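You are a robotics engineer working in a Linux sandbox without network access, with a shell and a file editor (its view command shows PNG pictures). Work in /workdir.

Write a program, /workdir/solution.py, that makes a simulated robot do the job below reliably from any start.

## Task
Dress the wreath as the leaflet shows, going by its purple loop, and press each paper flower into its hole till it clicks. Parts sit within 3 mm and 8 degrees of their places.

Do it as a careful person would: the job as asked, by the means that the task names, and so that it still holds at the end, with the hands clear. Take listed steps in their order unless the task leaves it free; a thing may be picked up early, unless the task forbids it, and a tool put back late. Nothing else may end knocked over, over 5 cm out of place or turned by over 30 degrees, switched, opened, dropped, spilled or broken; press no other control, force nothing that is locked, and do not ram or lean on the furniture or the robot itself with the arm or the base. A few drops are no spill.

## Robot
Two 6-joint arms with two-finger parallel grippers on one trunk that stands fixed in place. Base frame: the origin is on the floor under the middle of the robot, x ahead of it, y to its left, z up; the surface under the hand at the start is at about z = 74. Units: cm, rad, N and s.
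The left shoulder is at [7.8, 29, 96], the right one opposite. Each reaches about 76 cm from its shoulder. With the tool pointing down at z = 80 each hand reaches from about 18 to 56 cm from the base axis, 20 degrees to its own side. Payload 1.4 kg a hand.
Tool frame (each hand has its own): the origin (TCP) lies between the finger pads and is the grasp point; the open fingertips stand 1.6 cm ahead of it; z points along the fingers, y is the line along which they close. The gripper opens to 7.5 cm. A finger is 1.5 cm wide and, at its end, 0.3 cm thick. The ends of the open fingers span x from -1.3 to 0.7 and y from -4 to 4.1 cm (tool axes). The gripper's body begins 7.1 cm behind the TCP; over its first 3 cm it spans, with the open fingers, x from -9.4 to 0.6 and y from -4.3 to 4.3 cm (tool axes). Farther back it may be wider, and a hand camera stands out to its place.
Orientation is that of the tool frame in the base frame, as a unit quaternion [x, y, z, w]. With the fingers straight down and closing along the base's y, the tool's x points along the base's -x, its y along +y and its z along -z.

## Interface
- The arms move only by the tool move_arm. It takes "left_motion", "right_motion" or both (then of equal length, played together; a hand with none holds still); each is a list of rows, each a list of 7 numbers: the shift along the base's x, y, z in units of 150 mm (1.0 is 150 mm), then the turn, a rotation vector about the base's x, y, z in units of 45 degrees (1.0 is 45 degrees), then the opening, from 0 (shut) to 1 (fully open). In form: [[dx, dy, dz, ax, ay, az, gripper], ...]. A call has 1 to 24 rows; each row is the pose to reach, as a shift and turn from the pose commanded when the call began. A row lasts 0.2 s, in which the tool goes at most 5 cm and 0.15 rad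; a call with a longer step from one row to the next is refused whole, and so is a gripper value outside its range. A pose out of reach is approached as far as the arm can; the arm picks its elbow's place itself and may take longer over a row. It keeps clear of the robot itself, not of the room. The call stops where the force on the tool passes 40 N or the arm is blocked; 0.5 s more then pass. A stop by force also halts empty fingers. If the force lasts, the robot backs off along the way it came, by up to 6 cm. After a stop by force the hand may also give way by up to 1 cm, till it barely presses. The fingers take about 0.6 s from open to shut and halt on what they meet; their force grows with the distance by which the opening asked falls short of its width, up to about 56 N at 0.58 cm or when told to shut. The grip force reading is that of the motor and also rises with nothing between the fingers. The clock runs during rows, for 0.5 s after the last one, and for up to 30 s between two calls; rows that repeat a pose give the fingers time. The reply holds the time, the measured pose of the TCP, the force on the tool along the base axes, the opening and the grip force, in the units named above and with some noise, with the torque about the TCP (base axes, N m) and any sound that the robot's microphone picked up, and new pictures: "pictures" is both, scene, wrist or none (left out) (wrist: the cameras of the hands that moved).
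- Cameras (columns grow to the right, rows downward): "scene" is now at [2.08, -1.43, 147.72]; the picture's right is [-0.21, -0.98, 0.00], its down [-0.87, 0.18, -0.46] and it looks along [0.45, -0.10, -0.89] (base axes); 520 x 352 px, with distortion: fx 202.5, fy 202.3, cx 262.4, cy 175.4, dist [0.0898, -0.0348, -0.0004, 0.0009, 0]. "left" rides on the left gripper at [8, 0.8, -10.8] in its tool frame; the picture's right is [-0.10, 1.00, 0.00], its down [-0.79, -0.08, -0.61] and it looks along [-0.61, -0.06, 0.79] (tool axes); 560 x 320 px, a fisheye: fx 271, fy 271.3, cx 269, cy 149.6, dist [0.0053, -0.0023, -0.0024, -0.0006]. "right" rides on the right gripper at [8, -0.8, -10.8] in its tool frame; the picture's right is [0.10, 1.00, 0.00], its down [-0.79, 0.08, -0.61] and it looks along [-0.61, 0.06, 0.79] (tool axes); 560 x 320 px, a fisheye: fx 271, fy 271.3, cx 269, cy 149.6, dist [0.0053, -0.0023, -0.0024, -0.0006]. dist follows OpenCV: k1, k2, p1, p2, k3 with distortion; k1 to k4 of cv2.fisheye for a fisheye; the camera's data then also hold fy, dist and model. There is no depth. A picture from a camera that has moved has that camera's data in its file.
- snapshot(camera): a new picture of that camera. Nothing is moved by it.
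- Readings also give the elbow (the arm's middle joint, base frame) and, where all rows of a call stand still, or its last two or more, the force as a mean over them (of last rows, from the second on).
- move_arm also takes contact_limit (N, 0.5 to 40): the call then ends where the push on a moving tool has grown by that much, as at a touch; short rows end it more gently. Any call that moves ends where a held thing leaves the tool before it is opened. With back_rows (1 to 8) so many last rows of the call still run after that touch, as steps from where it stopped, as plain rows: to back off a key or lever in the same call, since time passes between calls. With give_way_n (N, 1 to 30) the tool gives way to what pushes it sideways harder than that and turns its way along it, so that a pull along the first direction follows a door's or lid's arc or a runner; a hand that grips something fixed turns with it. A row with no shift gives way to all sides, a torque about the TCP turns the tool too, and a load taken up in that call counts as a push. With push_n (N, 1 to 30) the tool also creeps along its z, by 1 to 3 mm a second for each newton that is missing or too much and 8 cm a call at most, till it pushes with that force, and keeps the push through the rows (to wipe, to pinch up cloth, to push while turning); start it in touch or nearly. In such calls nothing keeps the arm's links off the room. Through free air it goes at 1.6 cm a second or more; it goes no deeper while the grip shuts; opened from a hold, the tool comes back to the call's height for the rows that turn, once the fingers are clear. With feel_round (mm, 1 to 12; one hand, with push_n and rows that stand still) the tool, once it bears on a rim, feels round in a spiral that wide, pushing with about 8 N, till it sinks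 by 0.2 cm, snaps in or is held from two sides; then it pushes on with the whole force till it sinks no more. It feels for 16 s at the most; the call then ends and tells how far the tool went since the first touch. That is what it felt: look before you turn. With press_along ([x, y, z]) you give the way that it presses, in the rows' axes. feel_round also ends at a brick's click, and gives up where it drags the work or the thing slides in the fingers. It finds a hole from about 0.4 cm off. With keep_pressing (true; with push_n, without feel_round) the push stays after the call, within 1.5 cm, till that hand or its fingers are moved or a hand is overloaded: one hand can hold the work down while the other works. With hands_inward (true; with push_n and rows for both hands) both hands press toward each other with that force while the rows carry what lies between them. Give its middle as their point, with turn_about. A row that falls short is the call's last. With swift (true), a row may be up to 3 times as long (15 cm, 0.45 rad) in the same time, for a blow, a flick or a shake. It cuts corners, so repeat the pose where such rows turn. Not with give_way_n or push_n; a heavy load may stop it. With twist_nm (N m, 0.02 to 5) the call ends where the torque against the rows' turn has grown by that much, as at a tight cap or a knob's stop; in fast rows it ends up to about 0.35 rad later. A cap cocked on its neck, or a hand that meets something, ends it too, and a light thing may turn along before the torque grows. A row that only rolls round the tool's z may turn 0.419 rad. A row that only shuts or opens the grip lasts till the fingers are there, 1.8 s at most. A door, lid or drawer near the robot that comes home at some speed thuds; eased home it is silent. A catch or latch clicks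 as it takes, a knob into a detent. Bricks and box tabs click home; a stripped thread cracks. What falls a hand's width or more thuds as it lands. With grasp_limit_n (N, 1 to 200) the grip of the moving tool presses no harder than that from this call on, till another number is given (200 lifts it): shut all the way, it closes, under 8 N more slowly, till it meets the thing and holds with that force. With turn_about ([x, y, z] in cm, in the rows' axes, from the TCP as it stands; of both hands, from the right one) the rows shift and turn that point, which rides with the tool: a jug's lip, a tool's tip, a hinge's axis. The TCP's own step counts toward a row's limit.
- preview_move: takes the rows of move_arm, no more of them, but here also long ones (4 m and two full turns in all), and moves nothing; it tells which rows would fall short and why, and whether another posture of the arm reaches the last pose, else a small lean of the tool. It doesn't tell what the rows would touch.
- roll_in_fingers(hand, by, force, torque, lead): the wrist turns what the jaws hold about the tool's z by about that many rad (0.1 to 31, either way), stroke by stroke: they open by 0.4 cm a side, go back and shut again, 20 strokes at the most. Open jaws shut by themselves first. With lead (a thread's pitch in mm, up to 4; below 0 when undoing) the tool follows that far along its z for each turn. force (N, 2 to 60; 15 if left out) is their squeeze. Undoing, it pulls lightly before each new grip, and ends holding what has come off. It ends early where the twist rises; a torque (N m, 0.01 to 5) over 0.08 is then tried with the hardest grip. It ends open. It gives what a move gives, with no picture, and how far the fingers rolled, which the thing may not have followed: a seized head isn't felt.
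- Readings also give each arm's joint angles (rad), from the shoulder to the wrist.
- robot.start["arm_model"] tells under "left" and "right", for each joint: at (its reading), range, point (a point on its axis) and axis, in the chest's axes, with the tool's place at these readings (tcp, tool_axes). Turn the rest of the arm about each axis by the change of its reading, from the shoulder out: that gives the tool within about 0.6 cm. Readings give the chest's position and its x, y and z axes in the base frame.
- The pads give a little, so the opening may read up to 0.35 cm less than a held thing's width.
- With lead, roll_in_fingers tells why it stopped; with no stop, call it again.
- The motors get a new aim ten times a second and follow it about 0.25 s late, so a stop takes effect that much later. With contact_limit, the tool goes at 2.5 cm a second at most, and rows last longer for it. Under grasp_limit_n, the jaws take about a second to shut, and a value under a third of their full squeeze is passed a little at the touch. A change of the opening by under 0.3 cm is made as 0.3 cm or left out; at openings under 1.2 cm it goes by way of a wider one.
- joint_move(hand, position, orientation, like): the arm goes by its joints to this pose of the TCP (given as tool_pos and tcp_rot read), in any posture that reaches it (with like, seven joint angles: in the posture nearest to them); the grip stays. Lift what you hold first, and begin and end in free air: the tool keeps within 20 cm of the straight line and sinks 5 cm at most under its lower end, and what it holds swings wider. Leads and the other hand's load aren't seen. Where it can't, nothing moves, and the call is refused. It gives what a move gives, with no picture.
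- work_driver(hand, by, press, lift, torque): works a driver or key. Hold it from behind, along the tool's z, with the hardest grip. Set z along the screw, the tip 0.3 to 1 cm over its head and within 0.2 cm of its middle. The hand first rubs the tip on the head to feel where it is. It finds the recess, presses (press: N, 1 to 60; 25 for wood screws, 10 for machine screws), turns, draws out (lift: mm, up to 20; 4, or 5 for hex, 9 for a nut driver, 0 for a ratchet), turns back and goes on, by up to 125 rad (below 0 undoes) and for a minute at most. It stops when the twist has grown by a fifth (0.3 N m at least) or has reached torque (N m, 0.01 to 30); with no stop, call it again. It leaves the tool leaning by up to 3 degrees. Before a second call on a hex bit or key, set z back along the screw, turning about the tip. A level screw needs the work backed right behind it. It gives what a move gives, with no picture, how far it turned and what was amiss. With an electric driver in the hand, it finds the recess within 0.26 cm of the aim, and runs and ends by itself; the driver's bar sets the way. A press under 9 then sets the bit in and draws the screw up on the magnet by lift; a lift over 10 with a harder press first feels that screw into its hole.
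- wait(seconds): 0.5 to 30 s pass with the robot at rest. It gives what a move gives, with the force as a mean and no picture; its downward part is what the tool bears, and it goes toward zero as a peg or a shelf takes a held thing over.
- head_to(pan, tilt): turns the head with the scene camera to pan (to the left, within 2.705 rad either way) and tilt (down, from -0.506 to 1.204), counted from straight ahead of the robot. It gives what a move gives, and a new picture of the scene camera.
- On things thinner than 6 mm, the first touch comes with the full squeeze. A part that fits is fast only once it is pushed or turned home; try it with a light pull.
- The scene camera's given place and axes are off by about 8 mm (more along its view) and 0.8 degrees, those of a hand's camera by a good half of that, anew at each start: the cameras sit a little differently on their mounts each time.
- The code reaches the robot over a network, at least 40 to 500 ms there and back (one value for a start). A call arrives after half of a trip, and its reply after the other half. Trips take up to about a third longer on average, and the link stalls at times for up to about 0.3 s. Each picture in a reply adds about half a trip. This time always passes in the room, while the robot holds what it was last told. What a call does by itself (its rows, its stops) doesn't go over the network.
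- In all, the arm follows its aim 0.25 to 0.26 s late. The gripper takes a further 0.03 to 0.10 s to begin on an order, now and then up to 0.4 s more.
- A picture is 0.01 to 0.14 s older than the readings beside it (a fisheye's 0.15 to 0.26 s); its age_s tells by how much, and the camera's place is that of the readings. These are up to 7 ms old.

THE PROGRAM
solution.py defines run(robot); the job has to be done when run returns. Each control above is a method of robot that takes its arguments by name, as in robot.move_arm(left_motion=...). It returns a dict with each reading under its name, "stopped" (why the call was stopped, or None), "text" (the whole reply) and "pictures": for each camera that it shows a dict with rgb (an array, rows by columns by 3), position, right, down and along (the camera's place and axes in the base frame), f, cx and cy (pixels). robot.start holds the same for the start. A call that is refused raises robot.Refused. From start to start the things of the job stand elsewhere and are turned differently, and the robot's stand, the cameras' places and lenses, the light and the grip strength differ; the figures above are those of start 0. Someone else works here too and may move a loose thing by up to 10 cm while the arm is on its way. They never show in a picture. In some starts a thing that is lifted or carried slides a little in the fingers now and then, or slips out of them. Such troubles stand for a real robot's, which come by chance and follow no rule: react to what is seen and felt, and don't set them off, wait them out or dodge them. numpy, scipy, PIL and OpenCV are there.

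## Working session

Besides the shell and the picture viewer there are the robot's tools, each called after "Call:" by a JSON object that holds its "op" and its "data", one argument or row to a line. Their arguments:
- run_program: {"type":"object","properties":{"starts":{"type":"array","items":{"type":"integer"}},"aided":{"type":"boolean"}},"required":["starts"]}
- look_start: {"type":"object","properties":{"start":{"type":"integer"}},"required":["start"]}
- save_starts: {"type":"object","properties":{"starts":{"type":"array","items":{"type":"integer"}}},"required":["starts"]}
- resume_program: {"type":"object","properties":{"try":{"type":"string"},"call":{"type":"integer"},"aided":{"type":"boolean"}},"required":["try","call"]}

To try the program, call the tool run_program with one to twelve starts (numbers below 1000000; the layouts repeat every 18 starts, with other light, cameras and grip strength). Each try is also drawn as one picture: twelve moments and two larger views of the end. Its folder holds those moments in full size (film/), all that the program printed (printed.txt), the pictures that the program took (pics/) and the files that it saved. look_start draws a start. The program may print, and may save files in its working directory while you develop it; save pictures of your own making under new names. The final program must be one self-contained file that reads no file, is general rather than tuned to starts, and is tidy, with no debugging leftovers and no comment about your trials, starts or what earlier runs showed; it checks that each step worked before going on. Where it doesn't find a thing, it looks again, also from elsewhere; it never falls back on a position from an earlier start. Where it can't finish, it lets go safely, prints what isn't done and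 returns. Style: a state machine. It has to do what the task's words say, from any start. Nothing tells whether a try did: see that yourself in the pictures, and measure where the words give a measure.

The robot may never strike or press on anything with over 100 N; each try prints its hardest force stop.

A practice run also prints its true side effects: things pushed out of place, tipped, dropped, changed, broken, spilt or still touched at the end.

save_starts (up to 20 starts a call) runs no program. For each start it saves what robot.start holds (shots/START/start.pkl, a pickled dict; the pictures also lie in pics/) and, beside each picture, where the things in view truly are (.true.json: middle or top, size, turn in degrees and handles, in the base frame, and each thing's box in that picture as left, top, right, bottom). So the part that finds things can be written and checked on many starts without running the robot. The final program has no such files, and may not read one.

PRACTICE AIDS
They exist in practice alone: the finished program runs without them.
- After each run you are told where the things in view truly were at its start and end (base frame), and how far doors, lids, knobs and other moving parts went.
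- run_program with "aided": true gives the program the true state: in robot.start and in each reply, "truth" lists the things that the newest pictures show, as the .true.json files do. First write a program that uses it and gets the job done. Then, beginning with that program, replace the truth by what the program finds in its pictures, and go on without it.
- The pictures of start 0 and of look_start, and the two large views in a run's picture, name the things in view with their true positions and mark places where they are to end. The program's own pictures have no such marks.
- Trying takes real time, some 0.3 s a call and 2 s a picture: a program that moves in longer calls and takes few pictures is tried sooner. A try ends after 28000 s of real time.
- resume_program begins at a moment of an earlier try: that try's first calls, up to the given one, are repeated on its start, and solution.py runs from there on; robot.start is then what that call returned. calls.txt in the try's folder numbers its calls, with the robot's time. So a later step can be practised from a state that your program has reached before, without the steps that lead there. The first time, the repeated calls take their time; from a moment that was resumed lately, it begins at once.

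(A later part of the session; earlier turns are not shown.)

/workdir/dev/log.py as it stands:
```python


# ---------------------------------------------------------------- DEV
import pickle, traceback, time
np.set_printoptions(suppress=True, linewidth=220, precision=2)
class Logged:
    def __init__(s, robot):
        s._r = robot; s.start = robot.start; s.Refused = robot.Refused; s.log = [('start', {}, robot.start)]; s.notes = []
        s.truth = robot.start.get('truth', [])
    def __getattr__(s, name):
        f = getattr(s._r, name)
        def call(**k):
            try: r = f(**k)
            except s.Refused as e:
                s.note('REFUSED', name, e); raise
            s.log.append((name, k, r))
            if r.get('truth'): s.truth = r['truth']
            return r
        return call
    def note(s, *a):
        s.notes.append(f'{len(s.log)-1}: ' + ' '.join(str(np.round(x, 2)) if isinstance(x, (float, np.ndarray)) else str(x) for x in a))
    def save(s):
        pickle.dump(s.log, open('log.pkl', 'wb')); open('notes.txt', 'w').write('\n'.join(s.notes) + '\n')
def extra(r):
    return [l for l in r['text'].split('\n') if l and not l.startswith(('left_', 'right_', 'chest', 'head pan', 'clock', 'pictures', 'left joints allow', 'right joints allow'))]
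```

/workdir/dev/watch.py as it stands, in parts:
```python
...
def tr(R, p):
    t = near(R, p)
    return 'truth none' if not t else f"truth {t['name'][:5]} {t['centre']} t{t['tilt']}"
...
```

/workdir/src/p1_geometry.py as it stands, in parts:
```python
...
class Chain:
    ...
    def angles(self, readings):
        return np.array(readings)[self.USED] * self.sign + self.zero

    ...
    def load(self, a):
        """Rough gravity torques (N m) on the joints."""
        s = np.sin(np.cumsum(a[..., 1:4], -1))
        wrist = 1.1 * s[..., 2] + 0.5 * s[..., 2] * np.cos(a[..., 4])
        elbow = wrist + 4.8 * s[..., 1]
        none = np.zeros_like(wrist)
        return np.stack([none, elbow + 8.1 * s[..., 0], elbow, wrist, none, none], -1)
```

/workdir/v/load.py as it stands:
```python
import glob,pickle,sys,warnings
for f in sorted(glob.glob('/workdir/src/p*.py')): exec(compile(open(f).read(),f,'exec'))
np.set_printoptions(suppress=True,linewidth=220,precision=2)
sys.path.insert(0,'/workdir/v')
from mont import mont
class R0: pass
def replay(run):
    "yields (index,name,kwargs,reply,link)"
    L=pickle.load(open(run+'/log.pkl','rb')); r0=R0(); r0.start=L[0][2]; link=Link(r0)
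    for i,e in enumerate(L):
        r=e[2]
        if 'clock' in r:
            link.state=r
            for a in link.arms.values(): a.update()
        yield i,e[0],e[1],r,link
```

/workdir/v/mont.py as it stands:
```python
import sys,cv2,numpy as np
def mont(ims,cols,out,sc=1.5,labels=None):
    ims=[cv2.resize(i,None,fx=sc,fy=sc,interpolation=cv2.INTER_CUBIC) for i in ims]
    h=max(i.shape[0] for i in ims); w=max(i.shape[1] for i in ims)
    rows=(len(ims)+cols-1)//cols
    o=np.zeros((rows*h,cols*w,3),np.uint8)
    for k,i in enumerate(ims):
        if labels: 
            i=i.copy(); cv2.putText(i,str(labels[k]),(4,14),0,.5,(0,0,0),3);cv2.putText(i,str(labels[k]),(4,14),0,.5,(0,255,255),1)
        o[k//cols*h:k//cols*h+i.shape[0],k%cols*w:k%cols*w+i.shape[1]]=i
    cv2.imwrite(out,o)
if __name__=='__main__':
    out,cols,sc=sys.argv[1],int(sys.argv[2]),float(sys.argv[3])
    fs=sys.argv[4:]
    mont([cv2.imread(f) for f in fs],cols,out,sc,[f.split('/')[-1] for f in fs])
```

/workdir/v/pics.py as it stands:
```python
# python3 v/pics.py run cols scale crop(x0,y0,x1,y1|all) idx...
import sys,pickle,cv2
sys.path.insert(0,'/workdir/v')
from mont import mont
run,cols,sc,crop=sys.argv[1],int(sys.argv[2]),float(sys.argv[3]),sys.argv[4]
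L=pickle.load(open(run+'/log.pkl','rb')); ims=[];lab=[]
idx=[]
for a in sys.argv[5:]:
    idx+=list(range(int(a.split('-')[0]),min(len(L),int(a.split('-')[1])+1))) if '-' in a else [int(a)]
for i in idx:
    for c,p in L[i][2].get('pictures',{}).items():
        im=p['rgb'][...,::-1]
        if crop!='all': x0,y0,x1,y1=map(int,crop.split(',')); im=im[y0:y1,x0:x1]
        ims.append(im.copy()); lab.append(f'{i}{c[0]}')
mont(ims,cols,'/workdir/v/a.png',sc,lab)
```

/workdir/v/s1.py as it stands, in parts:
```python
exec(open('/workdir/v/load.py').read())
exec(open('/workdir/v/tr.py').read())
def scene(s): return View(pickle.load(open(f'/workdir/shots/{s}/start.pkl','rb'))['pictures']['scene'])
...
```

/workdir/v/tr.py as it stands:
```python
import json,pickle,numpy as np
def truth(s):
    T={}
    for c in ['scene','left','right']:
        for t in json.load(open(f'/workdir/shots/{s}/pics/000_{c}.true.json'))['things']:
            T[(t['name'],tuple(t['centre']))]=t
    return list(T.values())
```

```bash
cd /workdir; sed -i "s/'left joints allow'/'stops so far', 'left joints allow'/" dev/log.py; python3 v/pics.py runs/013_start0 3 3 190,100,390,260 58 60 67 70 75 78 175 177 191; cp v/a.png v/b.png; python3 v/pics.py runs/013_start3 3 3 190,100,390,260 59 67 77 153 164 175 197 204 213
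```

```text
(no output)
```

View /workdir/v/b.png

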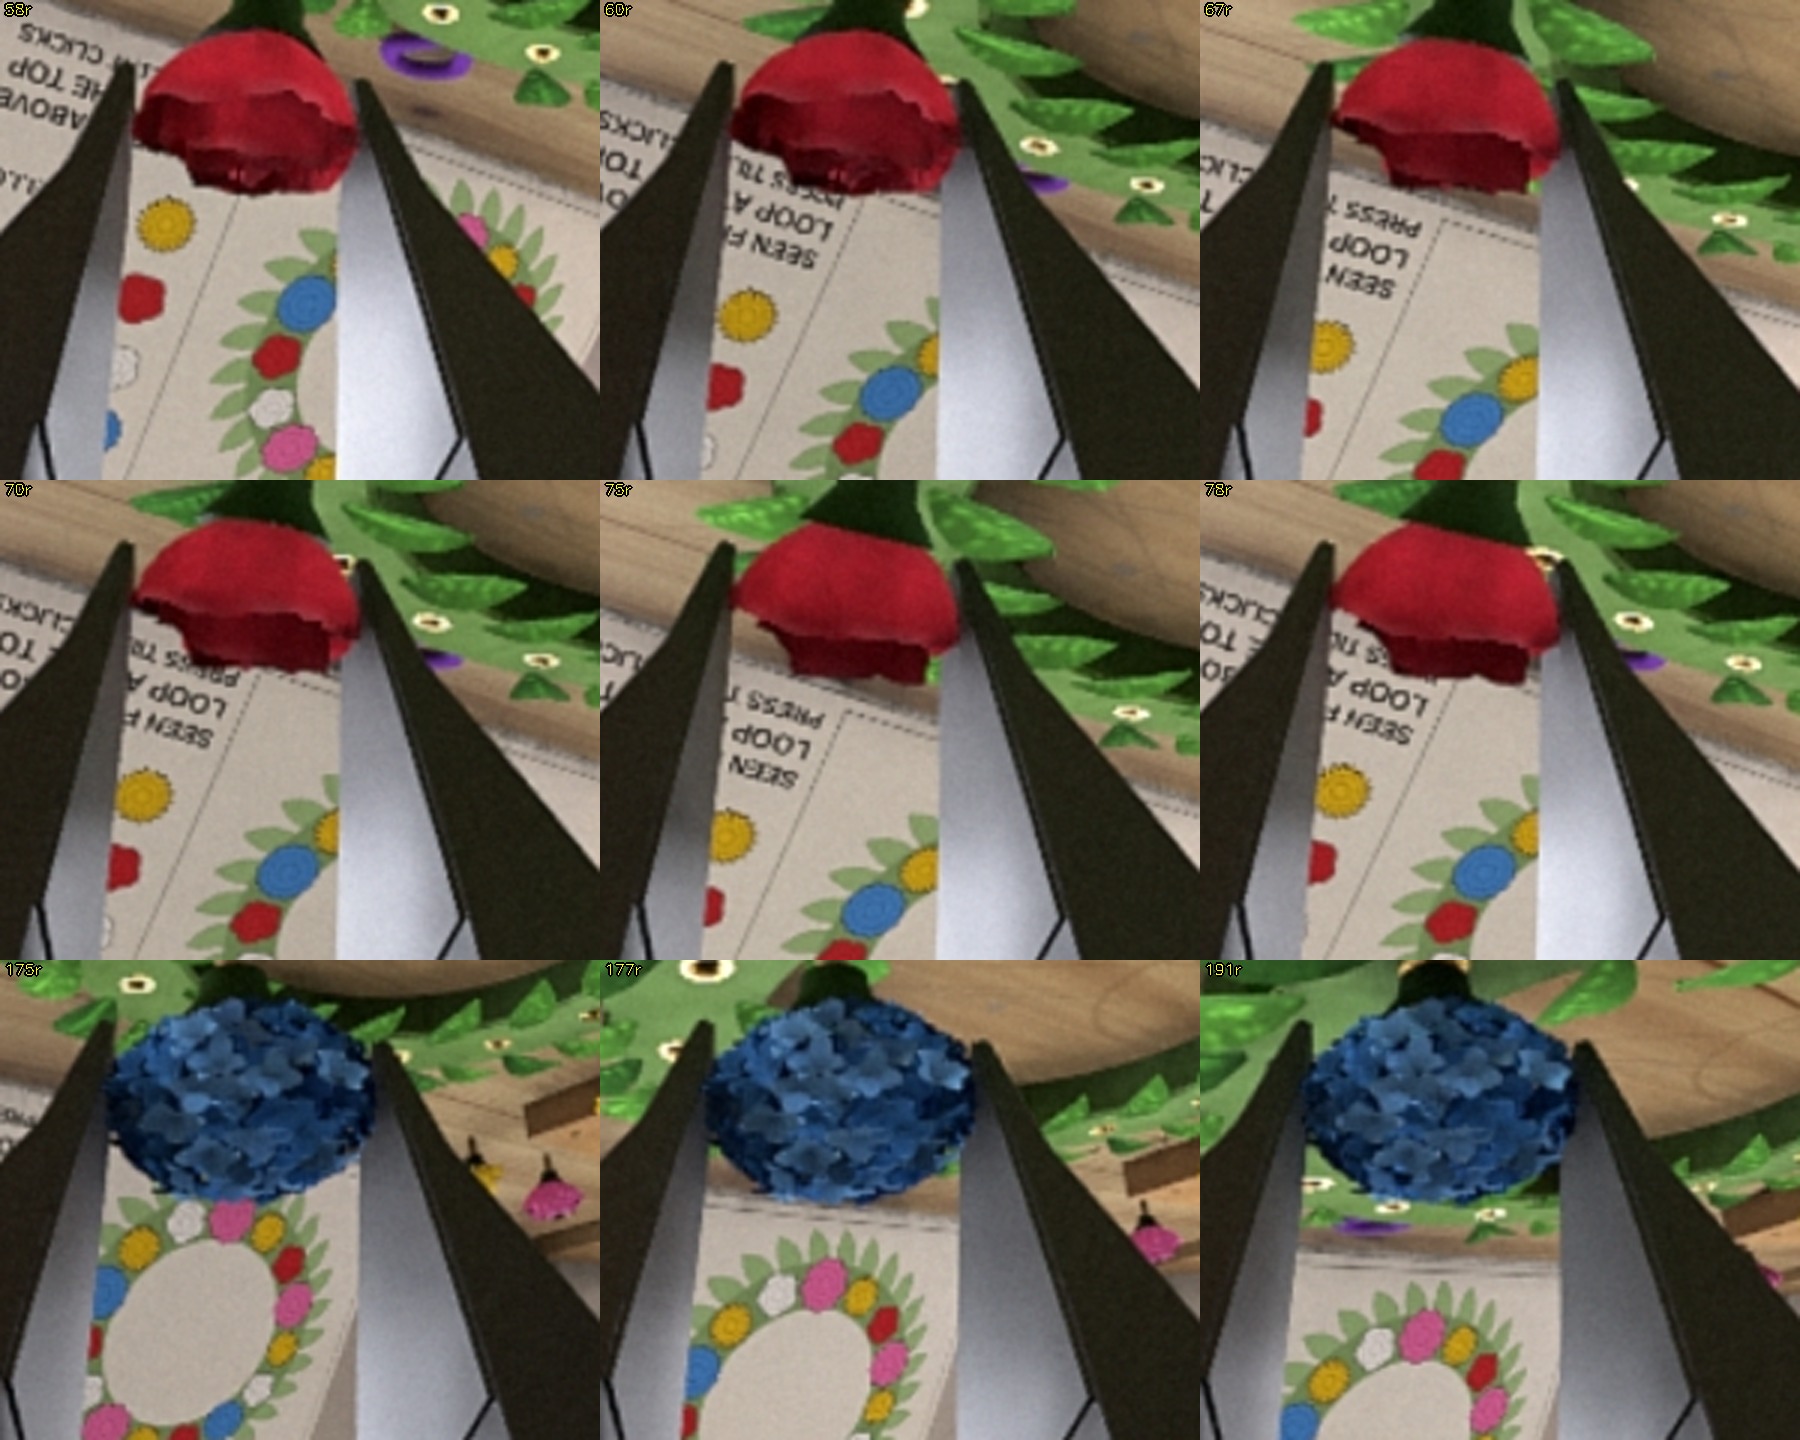

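View /workdir/v/a.png

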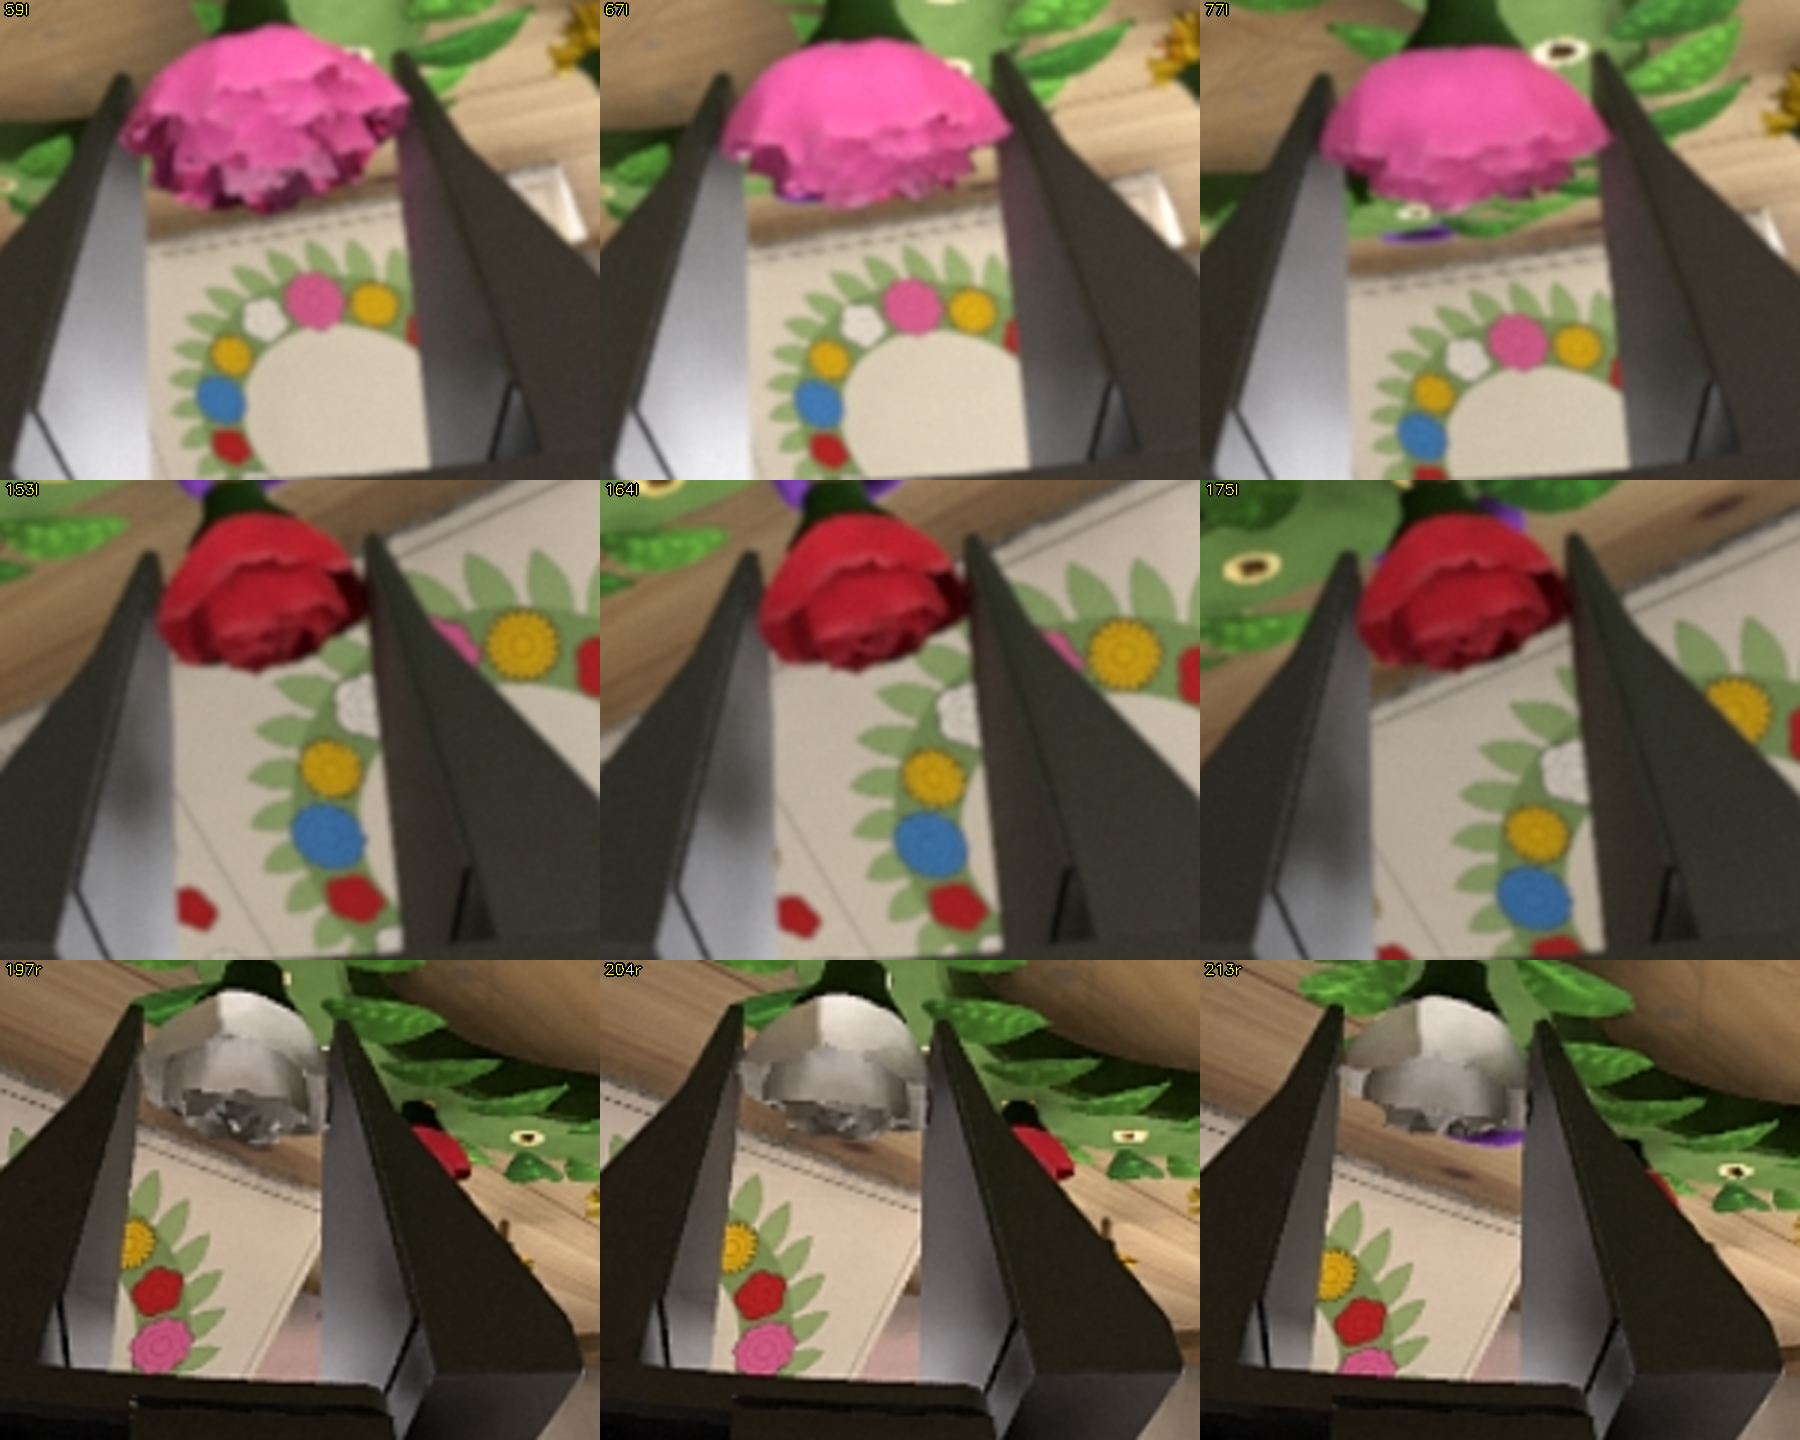

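```bash
cd /workdir; python3 v/pics.py runs/013_start0 5 4.5 235,40,315,130 58 60 67 70 75 175 177 191; cp v/a.png v/b.png; python3 v/pics.py runs/013_start3 5 4.5 235,40,315,130 57 59 67 77 80 151 153 164 175 195 197 204 213 216 232
```

```text
(no output)
```

View /workdir/v/b.png

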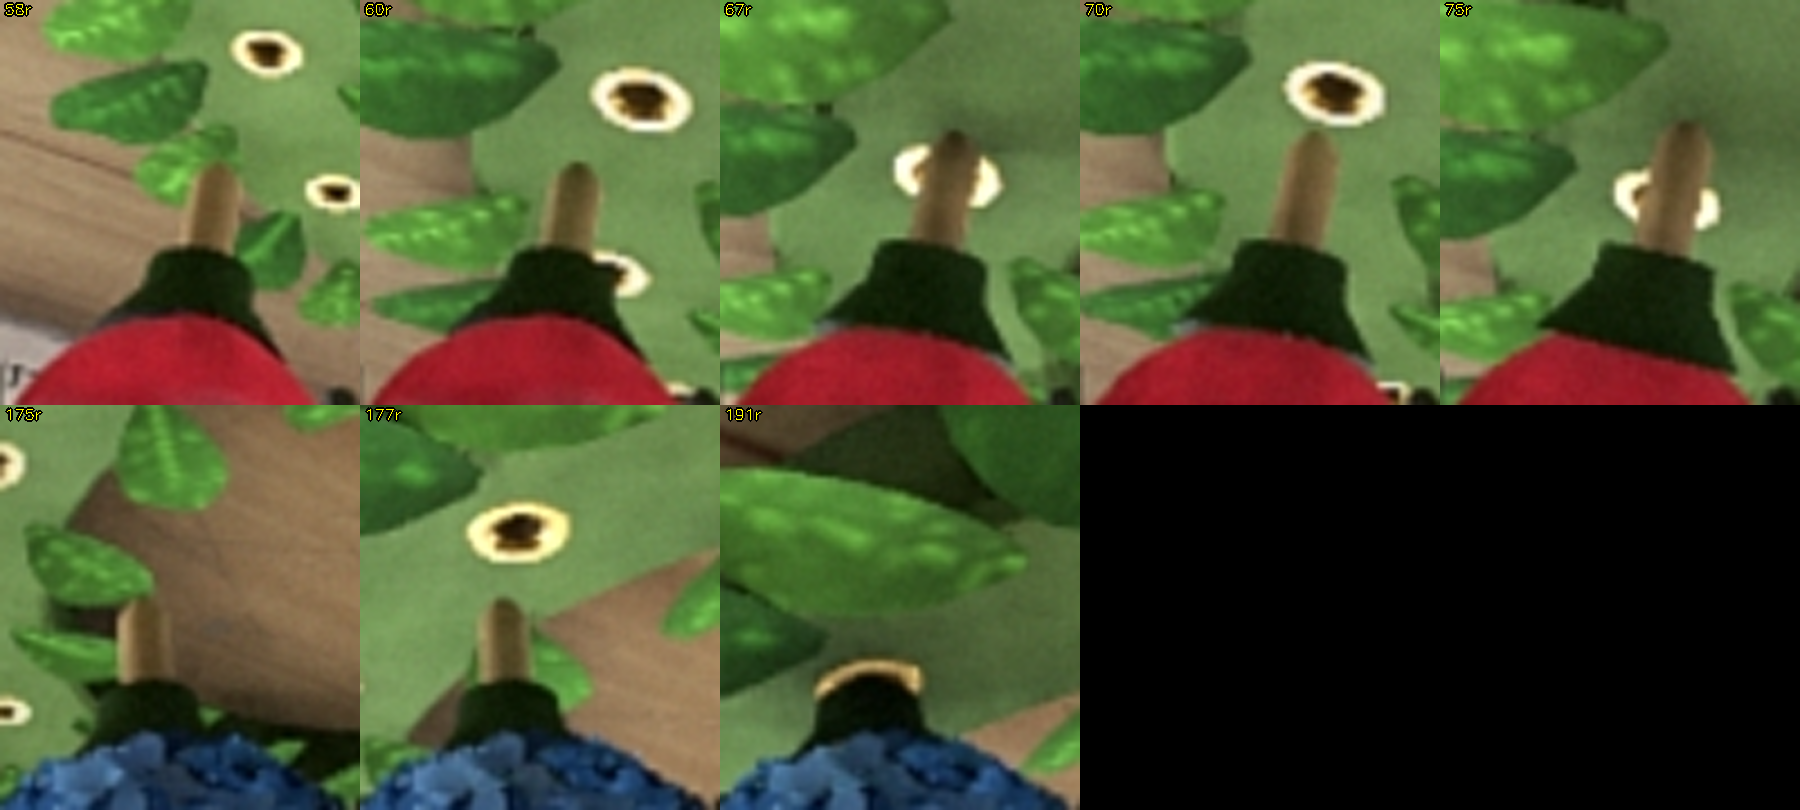

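View /workdir/v/a.png

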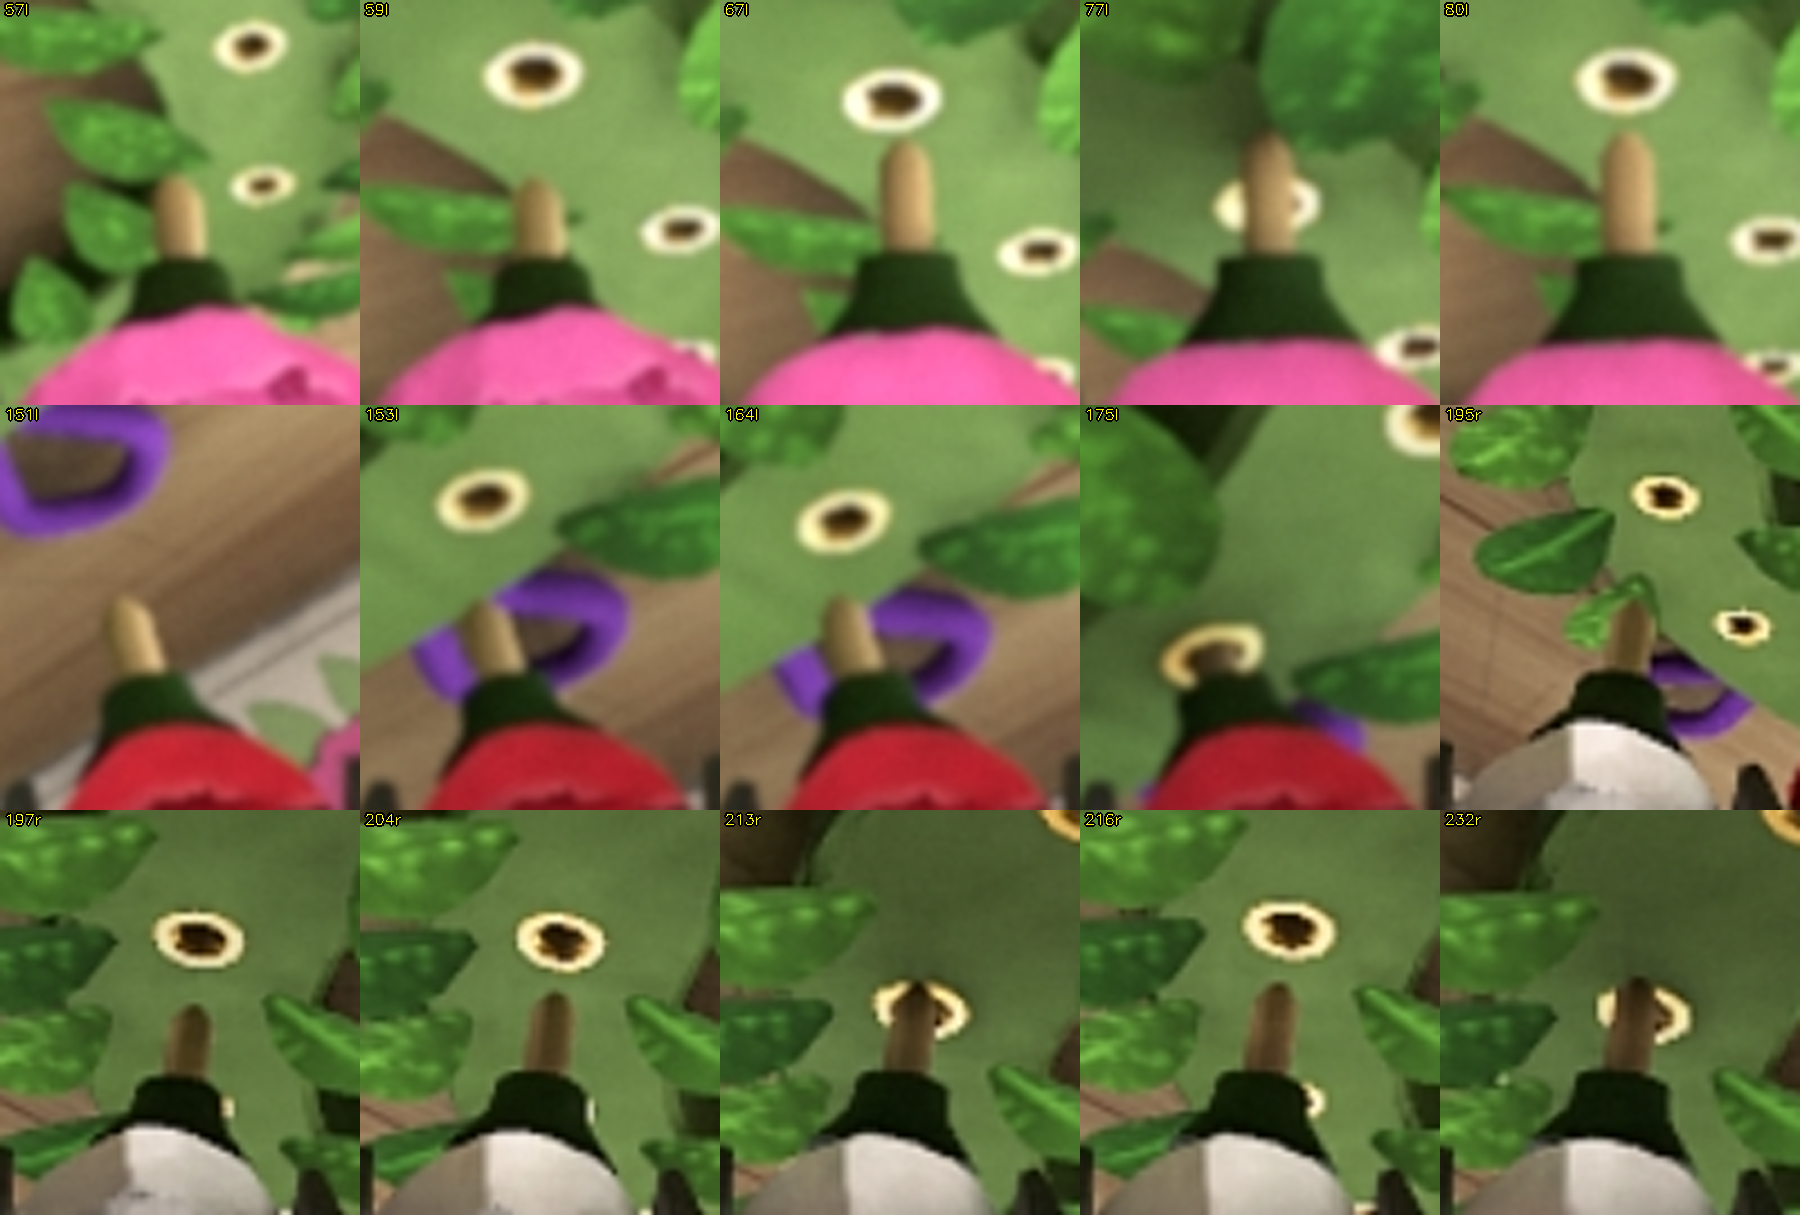

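```bash
cd /workdir; grep -l feel_round dev/*.py; grep -n "feel_round\|push_n\|contact_limit" dev/*.py | cut -c1-260; grep -h -i "felt\|feel" runs/0*/notes.txt runs/0*/printed.txt 2>/dev/null | cut -c1-300 | head -20; grep -v -e 'land ' -e 'ghost' -e 'eyelets' -e '  fit t' -e 'probe' -e "stops so far: .'\]" -e 'peg moved' runs/013_start13/notes.txt | cut -c1-230 | sed 's/ tries [0-9.]*//; s/ cpu.*//'
```

```text
dev/e4.py:25:                r = link.call('move_arm', right_motion=[[0, 0, 0, 0, 0, 0, 0]] * 12, push_n=n, press_along=[0, 0, -1]); state(link, R, 'right', f'push {n}'); arm.look(); tell(R, H)
0: PREPARE clock 0.0 left  hole None
23:    calib left 7 [38.55  6.78 -0.  ] 1.09 [ 0.01 -0.11  0.76  1.02  0.86 -0.18] [0.14 0.3  0.7 ] [ 0.77 -0.01 -0.  ]
41:    calib right 7 [38.9   7.44 -0.01] 0.76 [0.04 0.14 0.39 1.49 4.12 0.34] [-0.03 -0.46 -0.4 ] [ 0.37  1.24 -0.03]
43:    pattern True ring [38.71  7.21 -0.01] shift [1.76 0.81 0.  ] boxes [[ 73.29  10.05   0.01  12.78  24.39 108.  ]
 [ 77.5   52.38   1.57  13.62   6.5   84.  ]
 [ 81.03 -35.45   1.11   3.86   6.71  84.  ]]
43: SURVEY clock 84.1 left  hole None
44:    seated 0 missing 1 ring [38.72  7.19 -0.01] boards [ 37.66 -21.48   0.02  33.61  32.53  -0.15]
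44: SWEEP clock 84.1 left  hole None
47: SURVEY clock 94.8 right  hole None
48:    seated 0 missing 0 ring [38.71  7.2  -0.01] boards [ 37.66 -21.46   0.02  33.63  32.53  -0.15]
48: INSPECT clock 94.8 left yellow [25.2 19.2 76.8] ? hole None
52:    locate True 2 yellow [24.8 19.3 75.8] t114 az62 centre [24.4 18.6 76.2] truth chrys [24.8, 18.9, 76.1] t114
52: PLAN clock 105.2 left yellow [24.8 19.3 75.8] t114 az62 hole None
52:    grasp left cost 8.04 head/lean/side [-114, 35, 0] [5.02 0.24 0.69] slant -79 skew 3 gap 0.23 1
52:    grasp right cost 10.51 head/lean/side [71, 10, -4] [ 5.09 -0.13  0.73] slant 125 skew -6 gap 0.18 13
52: TAKE clock 105.2 left yellow [24.8 19.3 75.8] t114 az62 hole None
54:    locate True 3 yellow [24.9 19.4 75.9] t114 az62 centre [24.5 18.7 76.3] truth chrys [24.8, 18.9, 76.1] t114
54:    grasp left cost 8.06 head/lean/side [-114, 37, -3] [4.96 0.23 0.66] slant -77 skew 6 gap 0.21 1
58: CARRY clock 123.2 left yellow [24.9 19.4 75.9] t114 az62 hole None
59:    hold waist [-0.09  0.    0.73] slant -78 skew 6 tip [-3.15 -0.32  1.4 ] -> waist [0.14 0.   1.02] slant -78 skew 2 tip [-2.94 -0.1   1.68] o 3.56 tilt 114 [24.4 18.8 83.1] truth chrys [24.6, 19.3, 83.3] t114
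59: LAY_DOWN clock 123.2 left yellow [24.9 19.4 75.9] t114 az62 hole 0
59:    lay 1.15 [29.42 30.66 77.94] tilt 60 az -67
64: SURVEY clock 143.5 left yellow [29.4 30.7 77.9] t59 az-67 hole 0
66:    seated 0 missing 0 ring [38.67  7.2  -0.01] boards [ 33.62  32.54  -0.15  37.64 -21.44   0.02]
66: PLAN clock 146.4 left yellow [29.4 30.7 77.9] t59 az-67 hole 0
66:    grasp left cost 0.87 head/lean/side [-68, -27, 0] [ 7.19 -0.01  0.71] slant 32 skew 0 gap 0.7 1
66:    grasp right cost 2.49 head/lean/side [-50, -23, 19] [ 4.72 -0.1   0.93] slant 32 skew -5 gap 0.17 14
66: INSPECT clock 146.4 left yellow [29.4 30.7 77.9] t59 az-67 hole 0
70:    locate True 2 yellow [29.3 31.4 77.7] t59 az-85 centre [29.2 32.2 77.2] truth chrys [29.3, 31.8, 77.6] t52
70: PLAN clock 155.7 left yellow [29.3 31.4 77.7] t59 az-85 hole 0
70:    grasp left cost 1.01 head/lean/side [-85, -27, 0] [ 7.19 -0.03  0.75] slant 32 skew 0 gap 0.6 14
70:    grasp right cost 4.29 head/lean/side [-49, -15, 22] [ 4.58 -0.09  1.18] slant 31 skew -16 gap 0.14 14
70: TAKE clock 155.7 left yellow [29.3 31.4 77.7] t59 az-85 hole 0
72:    locate True 3 yellow [29.2 31.  77.7] t59 az-84 centre [29.1 31.9 77.2] truth chrys [29.3, 31.8, 77.6] t52
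72:    grasp left cost 1.02 head/lean/side [-84, -27, 0] [ 7.2  -0.04  0.73] slant 32 skew 1 gap 0.57 14
76: CARRY clock 174.6 left yellow [29.2 31.  77.7] t59 az-84 hole 0
77:    hold waist [0.09 0.   0.64] slant 32 skew 0 tip [ 1.77 -0.02  3.31] -> waist [-0.42 -0.    0.34] slant 32 skew 8 tip [ 1.21 -0.45  2.99] o 3.61 tilt 59 [28.9 31.2 84.3] truth chrys [29.1, 31.6, 84.8] t52
77: APPROACH clock 174.6 left yellow [29.2 31.  77.7] t59 az-84 hole 11
79:    hold waist [-0.42 -0.    0.34] slant 32 skew 8 tip [ 1.21 -0.45  2.99] -> waist [-0.37 -0.    0.42] slant 31 skew 10 tip [ 1.21 -0.57  3.09] o 3.61 tilt 2 [39.8 17.8 83.4] truth chrys [39.5, 18.4, 83.8] t8
79: THREAD clock 180.2 left yellow [29.2 31.  77.7] t59 az-84 hole 11
85:    stroke stop-aim [-0.14  0.11 -0.32] tilt 3 F [-4.4, 1.4, 4.1]
100:    stroke stop-aim [-0.4   0.09 -0.62] tilt 2 F [-3.0, 1.5, 3.9]
102:    peg shows True tip z -0.7 truth chrys [39.6, 18.0, 78.0] t17 rest z 78.1
110:    stroke stop-aim [-0.28  0.16 -0.57] tilt 2 F [-3.9, 1.3, 3.5]
112:    peg shows True tip z -0.81 truth chrys [39.7, 18.0, 77.8] t31 rest z 78.1
120:    stroke stop-aim [-0.33  0.17 -0.66] tilt 2 F [-5.2, 2.3, 3.4]
122:    peg shows True tip z -1.02 truth chrys [39.5, 18.2, 77.6] t44 rest z 78.1
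130:    stroke stop-aim [-0.41  0.17 -0.73] tilt 3 F [-3.1, 1.1, 1.8]
132:    peg shows True tip z -1.08 truth chrys [39.1, 18.4, 77.4] t49 rest z 78.1
139:    stroke stop-aim [-0.5   0.22 -0.83] tilt 5 F [-2.7, 1.6, 2.2]
141:    peg shows True tip z -1.34 truth chrys [39.1, 18.4, 77.5] t49 rest z 78.1
147:    stroke stop-aim [-0.39  0.16 -0.72] tilt 2 F [-1.9, 2.4, 1.2]
149:    peg shows True tip z -1.26 truth chrys [39.2, 18.2, 77.6] t48 rest z 78.1
151: LAY_DOWN clock 291.5 left yellow [29.2 31.  77.7] t59 az-84 hole 11
151:    lay 1.41 [28.96 31.07 78.18] tilt 59 az -77
155: SURVEY clock 303.1 left yellow [29.  31.1 78. ] t59 az-77 hole 11
157:    seated 0 missing 0 ring [38.73  7.19 -0.  ] boards [ 37.66 -21.48   0.02  33.62  32.51  -0.15]
157: INSPECT clock 308.3 left red [21.8 44.5 76.8] ? hole 11
161:    locate True 2 red [21.5 45.4 75.7] t63 az104 centre [21.8 44.3 75.1] truth rose  [22.0, 44.7, 75.2] t63
161: PLAN clock 316.3 left red [21.5 45.4 75.7] t63 az104 hole 11
161:    grasp left cost 0.56 head/lean/side [104, -31, -2] [ 7.08 -0.04  0.72] slant 32 skew 0 gap 0.65 1
161:    grasp right cost 65.97 head/lean/side [107, 57, 3] [4.75 0.03 0.8 ] slant 120 skew 0 gap -3.35 34
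161: TAKE clock 316.3 left red [21.5 45.4 75.7] t63 az104 hole 11
163:    locate True 3 red [21.5 45.4 75.5] t63 az104 centre [21.8 44.3 75. ] truth rose  [22.0, 44.7, 75.2] t63
163:    grasp left cost 0.69 head/lean/side [103, -31, 0] [7.02 0.01 0.77] slant 32 skew 1 gap 0.65 1
167: CARRY clock 334.9 left red [21.5 45.4 75.5] t63 az104 hole 11
168:    hold waist [-0.25 -0.    0.57] slant 32 skew 1 tip [ 1.64 -0.08  3.64] -> waist [-0.33 -0.    0.57] slant 32 skew 5 tip [ 1.55 -0.3   3.62] o 3.58 tilt 63 [21.8 44.7 81.9] truth rose  [22.0, 44.8, 82.2] t63
168: APPROACH clock 334.9 left red [21.5 45.4 75.5] t63 az104 hole 14
171:    hold waist [-0.33 -0.    0.57] slant 32 skew 5 tip [ 1.55 -0.3   3.62] -> waist [-0.35 -0.    0.64] slant 32 skew 2 tip [ 1.54 -0.16  3.7 ] o 3.58 tilt 2 [49.5  9.3 83.8] truth rose  [49.4, 9.9, 84.2] t3
171: THREAD clock 343.1 left red [21.5 45.4 75.5] t63 az104 hole 14
178:    stroke stop-aim [-0.21  0.05 -0.43] tilt 2 F [-4.6, 2.5, 3.4]
189:    stroke stop-aim [-0.28  0.11 -0.57] tilt 3 F [-3.9, 1.7, 2.4]
191:    peg shows True tip z -0.66 truth rose  [49.1, 9.5, 78.2] t12 rest z 78.25
197:    stroke stop-aim [-0.19  0.19 -0.55] tilt 1 F [-3.2, 1.8, 2.2]
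199:    peg shows True tip z -0.83 truth rose  [49.2, 9.4, 78.1] t18 rest z 78.25
211:    stroke stop-aim [-0.18  0.09 -0.6 ] tilt 2 F [-5.0, 3.1, 3.0]
213:    peg shows True tip z -0.86 truth rose  [49.1, 9.5, 78.1] t24 rest z 78.25
225:    stroke stop-aim [-0.38  0.15 -0.69] tilt 3 F [-4.0, 1.7, 2.1]
227:    peg shows True tip z -0.89 truth rose  [48.8, 9.7, 78.0] t27 rest z 78.25
240:    stroke stop-aim [-0.28  0.04 -0.74] tilt 2 F [-7.2, 4.2, 2.3]
242:    peg shows True tip z -0.97 truth rose  [48.7, 9.7, 78.0] t29 rest z 78.25
250:    stroke stop-aim [-0.25  0.09 -0.68] tilt 2 F [-4.5, 2.5, 1.5]
252:    peg shows True tip z -1.01 truth rose  [48.6, 9.8, 77.9] t32 rest z 78.25
254: LAY_DOWN clock 477.8 left red [21.5 45.4 75.5] t63 az104 hole 14
254:    lay 1.08 [53.23 28.04 75.81] tilt 64 az -111
258: SURVEY clock 492.6 left red [53.2 28.  75.7] t63 az-111 hole 14
261:    seated 0 missing 0 ring [38.68  7.21  0.  ] boards [ 37.61 -21.44   0.02  33.63  32.53  -0.15]
261: INSPECT clock 499.0 left yellow [37.8 35.8 76.8] ? hole 14
265:    locate True 2 yellow [37.2 35.5 77.6] t0 az-180 centre [37.2 35.5 76.7] truth chrys [37.5, 35.9, 77.0] t0
265: PLAN clock 510.2 left yellow [37.2 35.5 77.6] t0 az-180 hole 14
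265:    grasp left cost 0.93 head/lean/side [-1, 32, -4] [7.5  0.02 0.67] slant 32 skew -4 gap 0.6 13
265:    grasp right cost 8.09 head/lean/side [55, 59, 1] [7.49 0.1  0.85] slant 59 skew 1 gap 0.27 34
265: TAKE clock 510.2 left yellow [37.2 35.5 77.6] t0 az-180 hole 14
267:    locate True 3 yellow [38.2 35.4 76.7] t0 az-180 centre [38.2 35.4 75.8] truth chrys [37.5, 35.9, 77.0] t0
267:    grasp left cost 1.74 head/lean/side [-6, 32, -10] [7.5  0.02 0.78] slant 32 skew -10 gap 0.24 13
271: CARRY clock 531.1 left yellow [38.2 35.4 76.7] t0 az-180 hole 14
273: SURVEY clock 534.8 left yellow [38.2 35.4 76.7] t0 az-180 hole 14
275:    seated 0 missing 0 ring [38.71  7.22  0.  ] boards [ 37.67 -21.44   0.02  33.61  32.22  -0.22]
275: END seated 0 clock 537.8
```

```bash
cd /workdir; python3 - <<'E'
exec(open('/workdir/v/load.py').read())
exec(open('/workdir/v/tr.py').read())
import collections
for i,n,k,r,link in replay('runs/013_start7'):
    if 244<=i<=258 or 124<=i<=131:
        if 'clock' in r:
            a=link.arms['right']; print(i,n,r['right_tool_pos'],r['right_wrist_force'],r['right_opening'],a.angles.round(2),r['stopped'], np.round(k['right_motion'][-1],2) if 'right_motion' in k else '', len(k.get('right_motion',[])))
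C=collections.Counter()
for s in range(18):
    for t in truth(s):
        if 'head' in t['name']: C[t['name'][:5],t['tilt'],t['centre'][2]]+=1
        elif s in(13,7): print(s,t['name'],t['centre'],t['size'],t['yaw'])
print(sorted(C.items()))
E
grep -n "fit t" runs/013_start7/notes.txt runs/013_start13/notes.txt | cut -c1-150; python3 v/pics.py runs/013_start7 3 1.1 all 154 156 160 162 164 246; cp v/a.png v/b.png;  python3 v/pics.py runs/013_start13 3 1.1 all 48 263 265 267 272 275
```

```text
124 move_arm [48.3, -28.66, 78.62] [-0.2, -0.4, 0.7] 2.45 [-0.14  0.54  1.93  0.   -0.39  0.19] stopped in row 6 (right hand): the held thing left the tool; the commanded pose is now the measured one [-0.02  0.02 -0.07 -0.   -0.    0.01  0.  ] 6
125 joint_move [48.31, -28.7, 78.62] [1.6, -0.2, 0.6] 2.42 [-0.14  0.54  1.93  0.   -0.39  0.19] None  0
127 move_arm [47.97, -28.76, 78.26] [-0.1, 0.4, 12.5] 2.42 [-0.14  0.54  1.93  0.01 -0.38  0.19] None [-0.43 -0.04 -0.35 -0.06  0.34 -0.03  0.  ] 6
128 move_arm [47.68, -28.74, 77.97] [0.9, 0.5, 18.2] 2.42 [-0.14  0.55  1.94  0.01 -0.38  0.19] None [-0.25 -0.02 -0.14 -0.04  0.18 -0.01  0.  ] 5
129 move_arm [48.24, -28.75, 78.45] [0.0, -0.9, 3.5] 2.42 [-0.14  0.54  1.93  0.   -0.38  0.2 ] stopped in row 5 (right hand): the arm was blocked; the commanded pose is now the measured one [-0.22 -0.02 -0.09 -0.03  0.15 -0.    0.  ] 5
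130 joint_move [48.36, -28.68, 78.57] [-0.9, 0.2, 0.6] 2.42 [-0.14  0.54  1.93  0.   -0.39  0.2 ] None  0
131 move_arm [48.38, -28.69, 78.59] [0.5, 0.0, -0.4] 2.42 [-0.14  0.54  1.93  0.   -0.39  0.2 ] None [ 0.01  0.    0.01  0.   -0.01  0.    0.  ] 5
244 move_arm [57.24, -19.65, 78.83] [-2.2, -0.4, 2.9] 3.58 [ 0.08  0.82  1.34  0.36 -0.34  0.14] None [-0.05 -0.   -0.22 -0.01  0.07  0.    0.  ] 7
245 move_arm [57.4, -19.39, 78.06] [0.5, 0.2, 4.4] 3.58 [ 0.09  0.84  1.34  0.33 -0.34  0.14] None [-0.02  0.01 -0.08 -0.01  0.   -0.02  0.  ] 6
247 move_arm [57.1, -19.55, 77.68] [0.0, 0.3, 11.9] 3.62 [ 0.09  0.84  1.35  0.34 -0.33  0.14] None [-0.39 -0.11 -0.34 -0.12  0.3  -0.    0.  ] 6
248 move_arm [57.39, -19.45, 78.0] [-0.2, -1.0, 3.6] 3.65 [ 0.09  0.84  1.35  0.33 -0.34  0.14] stopped in row 5 (right hand): the arm was blocked (hand on something outside); the commanded pose is now the measured one [-0.26 -0.08 -0.19 -0.08  0.17 -0.    0.  ] 5
249 joint_move [57.44, -19.43, 78.09] [-1.3, -0.4, 2.6] 3.65 [ 0.09  0.84  1.35  0.33 -0.34  0.14] None  0
250 move_arm [57.34, -19.52, 77.9] [0.6, -0.6, 3.6] 3.65 [ 0.09  0.84  1.35  0.33 -0.33  0.14] stopped in row 8 (right hand): the arm was blocked (hand on something outside); the commanded pose is now the measured one [-0.92 -0.25 -0.75 -0.25  0.65 -0.02  0.  ] 8
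251 joint_move [57.46, -19.49, 78.07] [-1.3, -0.1, 1.6] 3.65 [ 0.09  0.84  1.35  0.33 -0.34  0.14] None  0
252 move_arm [57.42, -19.37, 78.12] [1.9, -0.1, 0.3] 3.65 [ 0.09  0.84  1.35  0.33 -0.34  0.14] None [ 0.    0.    0.01  0.01 -0.    0.    0.  ] 5
253 move_arm [57.43, -19.17, 78.27] [2.7, -0.1, 0.8] 4.54 [ 0.09  0.83  1.35  0.32 -0.35  0.14] None [0.   0.   0.   0.   0.   0.   0.61] 5
254 move_arm [57.45, -19.27, 78.24] [1.3, -0.4, 0.3] 3.62 [ 0.09  0.83  1.35  0.32 -0.34  0.14] None [0. 0. 0. 0. 0. 0. 0.] 7
255 move_arm [57.14, -19.44, 77.71] [2.0, 0.2, 11.7] 3.62 [ 0.09  0.84  1.35  0.33 -0.33  0.14] None [-0.44 -0.12 -0.45 -0.12  0.34 -0.02  0.  ] 6
256 move_arm [57.38, -19.24, 77.99] [-0.1, -0.8, 3.7] 3.62 [ 0.09  0.84  1.35  0.32 -0.34  0.14] stopped in row 5 (right hand): the arm was blocked (hand on something outside); the commanded pose is now the measured one [-0.27 -0.07 -0.2  -0.07  0.18 -0.    0.  ] 5
257 joint_move [57.47, -19.28, 78.12] [2.0, 0.7, 1.8] 3.62 [ 0.09  0.84  1.35  0.32 -0.34  0.14] None  0
258 move_arm [57.4, -19.31, 77.96] [-0.4, -0.4, 2.9] 3.62 [ 0.09  0.84  1.35  0.32 -0.34  0.14] stopped in row 8 (right hand): the arm was blocked (hand on something outside); the commanded pose is now the measured one [-0.93 -0.25 -0.75 -0.25  0.65 -0.02  0.  ] 8
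7 leafy wreath ring [47.6, -17.9, 75.2] [31.3, 33.3, 2.4] -86.0
13 leafy wreath ring [39.7, 7.2, 75.2] [31.3, 33.3, 2.4] -90.0
[(('chrys', 0, 76.2), 62), (('chrys', 0, 77.0), 4), (('chrys', 4, 77.0), 1), (('chrys', 114, 76.1), 1), (('chrys', 155, 76.3), 1), (('chrys', 180, 76.2), 3), (('hydra', 0, 76.6), 27), (('hydra', 0, 77.4), 5), (('hydra', 56, 75.6), 4), (('peony', 0, 76.5), 52), (('peony', 0, 77.3), 1), (('peony', 56, 75.5), 1), (('rose ', 0, 77.1), 5), (('rose ', 63, 75.2), 86), (('rose ', 64, 75.2), 1), (('rose ', 100, 76.2), 2), (('rose ', 101, 76.2), 6), (('rose ', 102, 76.2), 2), (('rose ', 180, 76.3), 6)]
runs/013_start7/notes.txt:12:48:    fit t 62 [29.44  2.87 76.19] shifts [0.65 0.64] like 1.01
runs/013_start7/notes.txt:18:50:    fit t 62 [29.45  2.86 76.16] shifts [0.62 0.63 0.54] like 1.01
runs/013_start7/notes.txt:99:156:    fit t 4 [ 40.73 -40.32  77.59] shifts [0.99 1.24] like 0.93
runs/013_start7/notes.txt:107:162:    fit t 6 [ 40.61 -40.35  77.75] shifts [0.87 0.46] like 0.95
runs/013_start7/notes.txt:114:164:    fit t 6 [ 40.59 -40.35  77.77] shifts [0.89 0.39 1.18] like 0.94
runs/013_start7/notes.txt:128:175:    fit t 115 [ 43.62 -35.31  75.49] shifts [1.02 1.04] like 0.93
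runs/013_start7/notes.txt:135:177:    fit t 112 [ 43.69 -35.28  75.65] shifts [1.13 1.02 0.83] like 0.92
runs/013_start7/notes.txt:160:192:    fit t 46 [ 43.11 -43.56  78.25] shifts [0.52 1.18] like 0.96
runs/013_start7/notes.txt:167:194:    fit t 43 [ 43.07 -43.54  78.2 ] shifts [0.69 1.27 0.55] like 0.96
runs/013_start7/notes.txt:175:200:    fit t 45 [ 43.12 -43.76  78.1 ] shifts [0.36 0.96] like 0.96
runs/013_start7/notes.txt:182:202:    fit t 43 [ 43.06 -43.6   78.23] shifts [0.58 1.13 0.5 ] like 0.96
runs/013_start13/notes.txt:13:52:    fit t 116 [24.85 19.22 75.63] shifts [0.7 0.2] like 0.99
runs/013_start13/notes.txt:19:54:    fit t 107 [24.88 19.31 75.79] shifts [0.96 0.45 0.07] like 0.98
runs/013_start13/notes.txt:33:70:    fit t 51 [29.11 31.04 78.06] shifts [0.45 0.74] like 0.93
runs/013_start13/notes.txt:39:72:    fit t 47 [29.14 31.06 78.  ] shifts [0.61 0.7  0.44] like 0.94
runs/013_start13/notes.txt:102:161:    fit t 60 [21.53 45.42 75.7 ] shifts [0.29 0.04] like 1.02
runs/013_start13/notes.txt:108:163:    fit t 60 [21.53 45.4  75.66] shifts [0.28 0.06 0.34] like 1.02
runs/013_start13/notes.txt:171:265:    fit t 5 [37.31 35.63 77.45] shifts [0.47 0.51] like 0.96
runs/013_start13/notes.txt:177:267:    fit t 6 [37.29 35.6  77.44] shifts [0.46 0.4  1.16] like 0.95
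```

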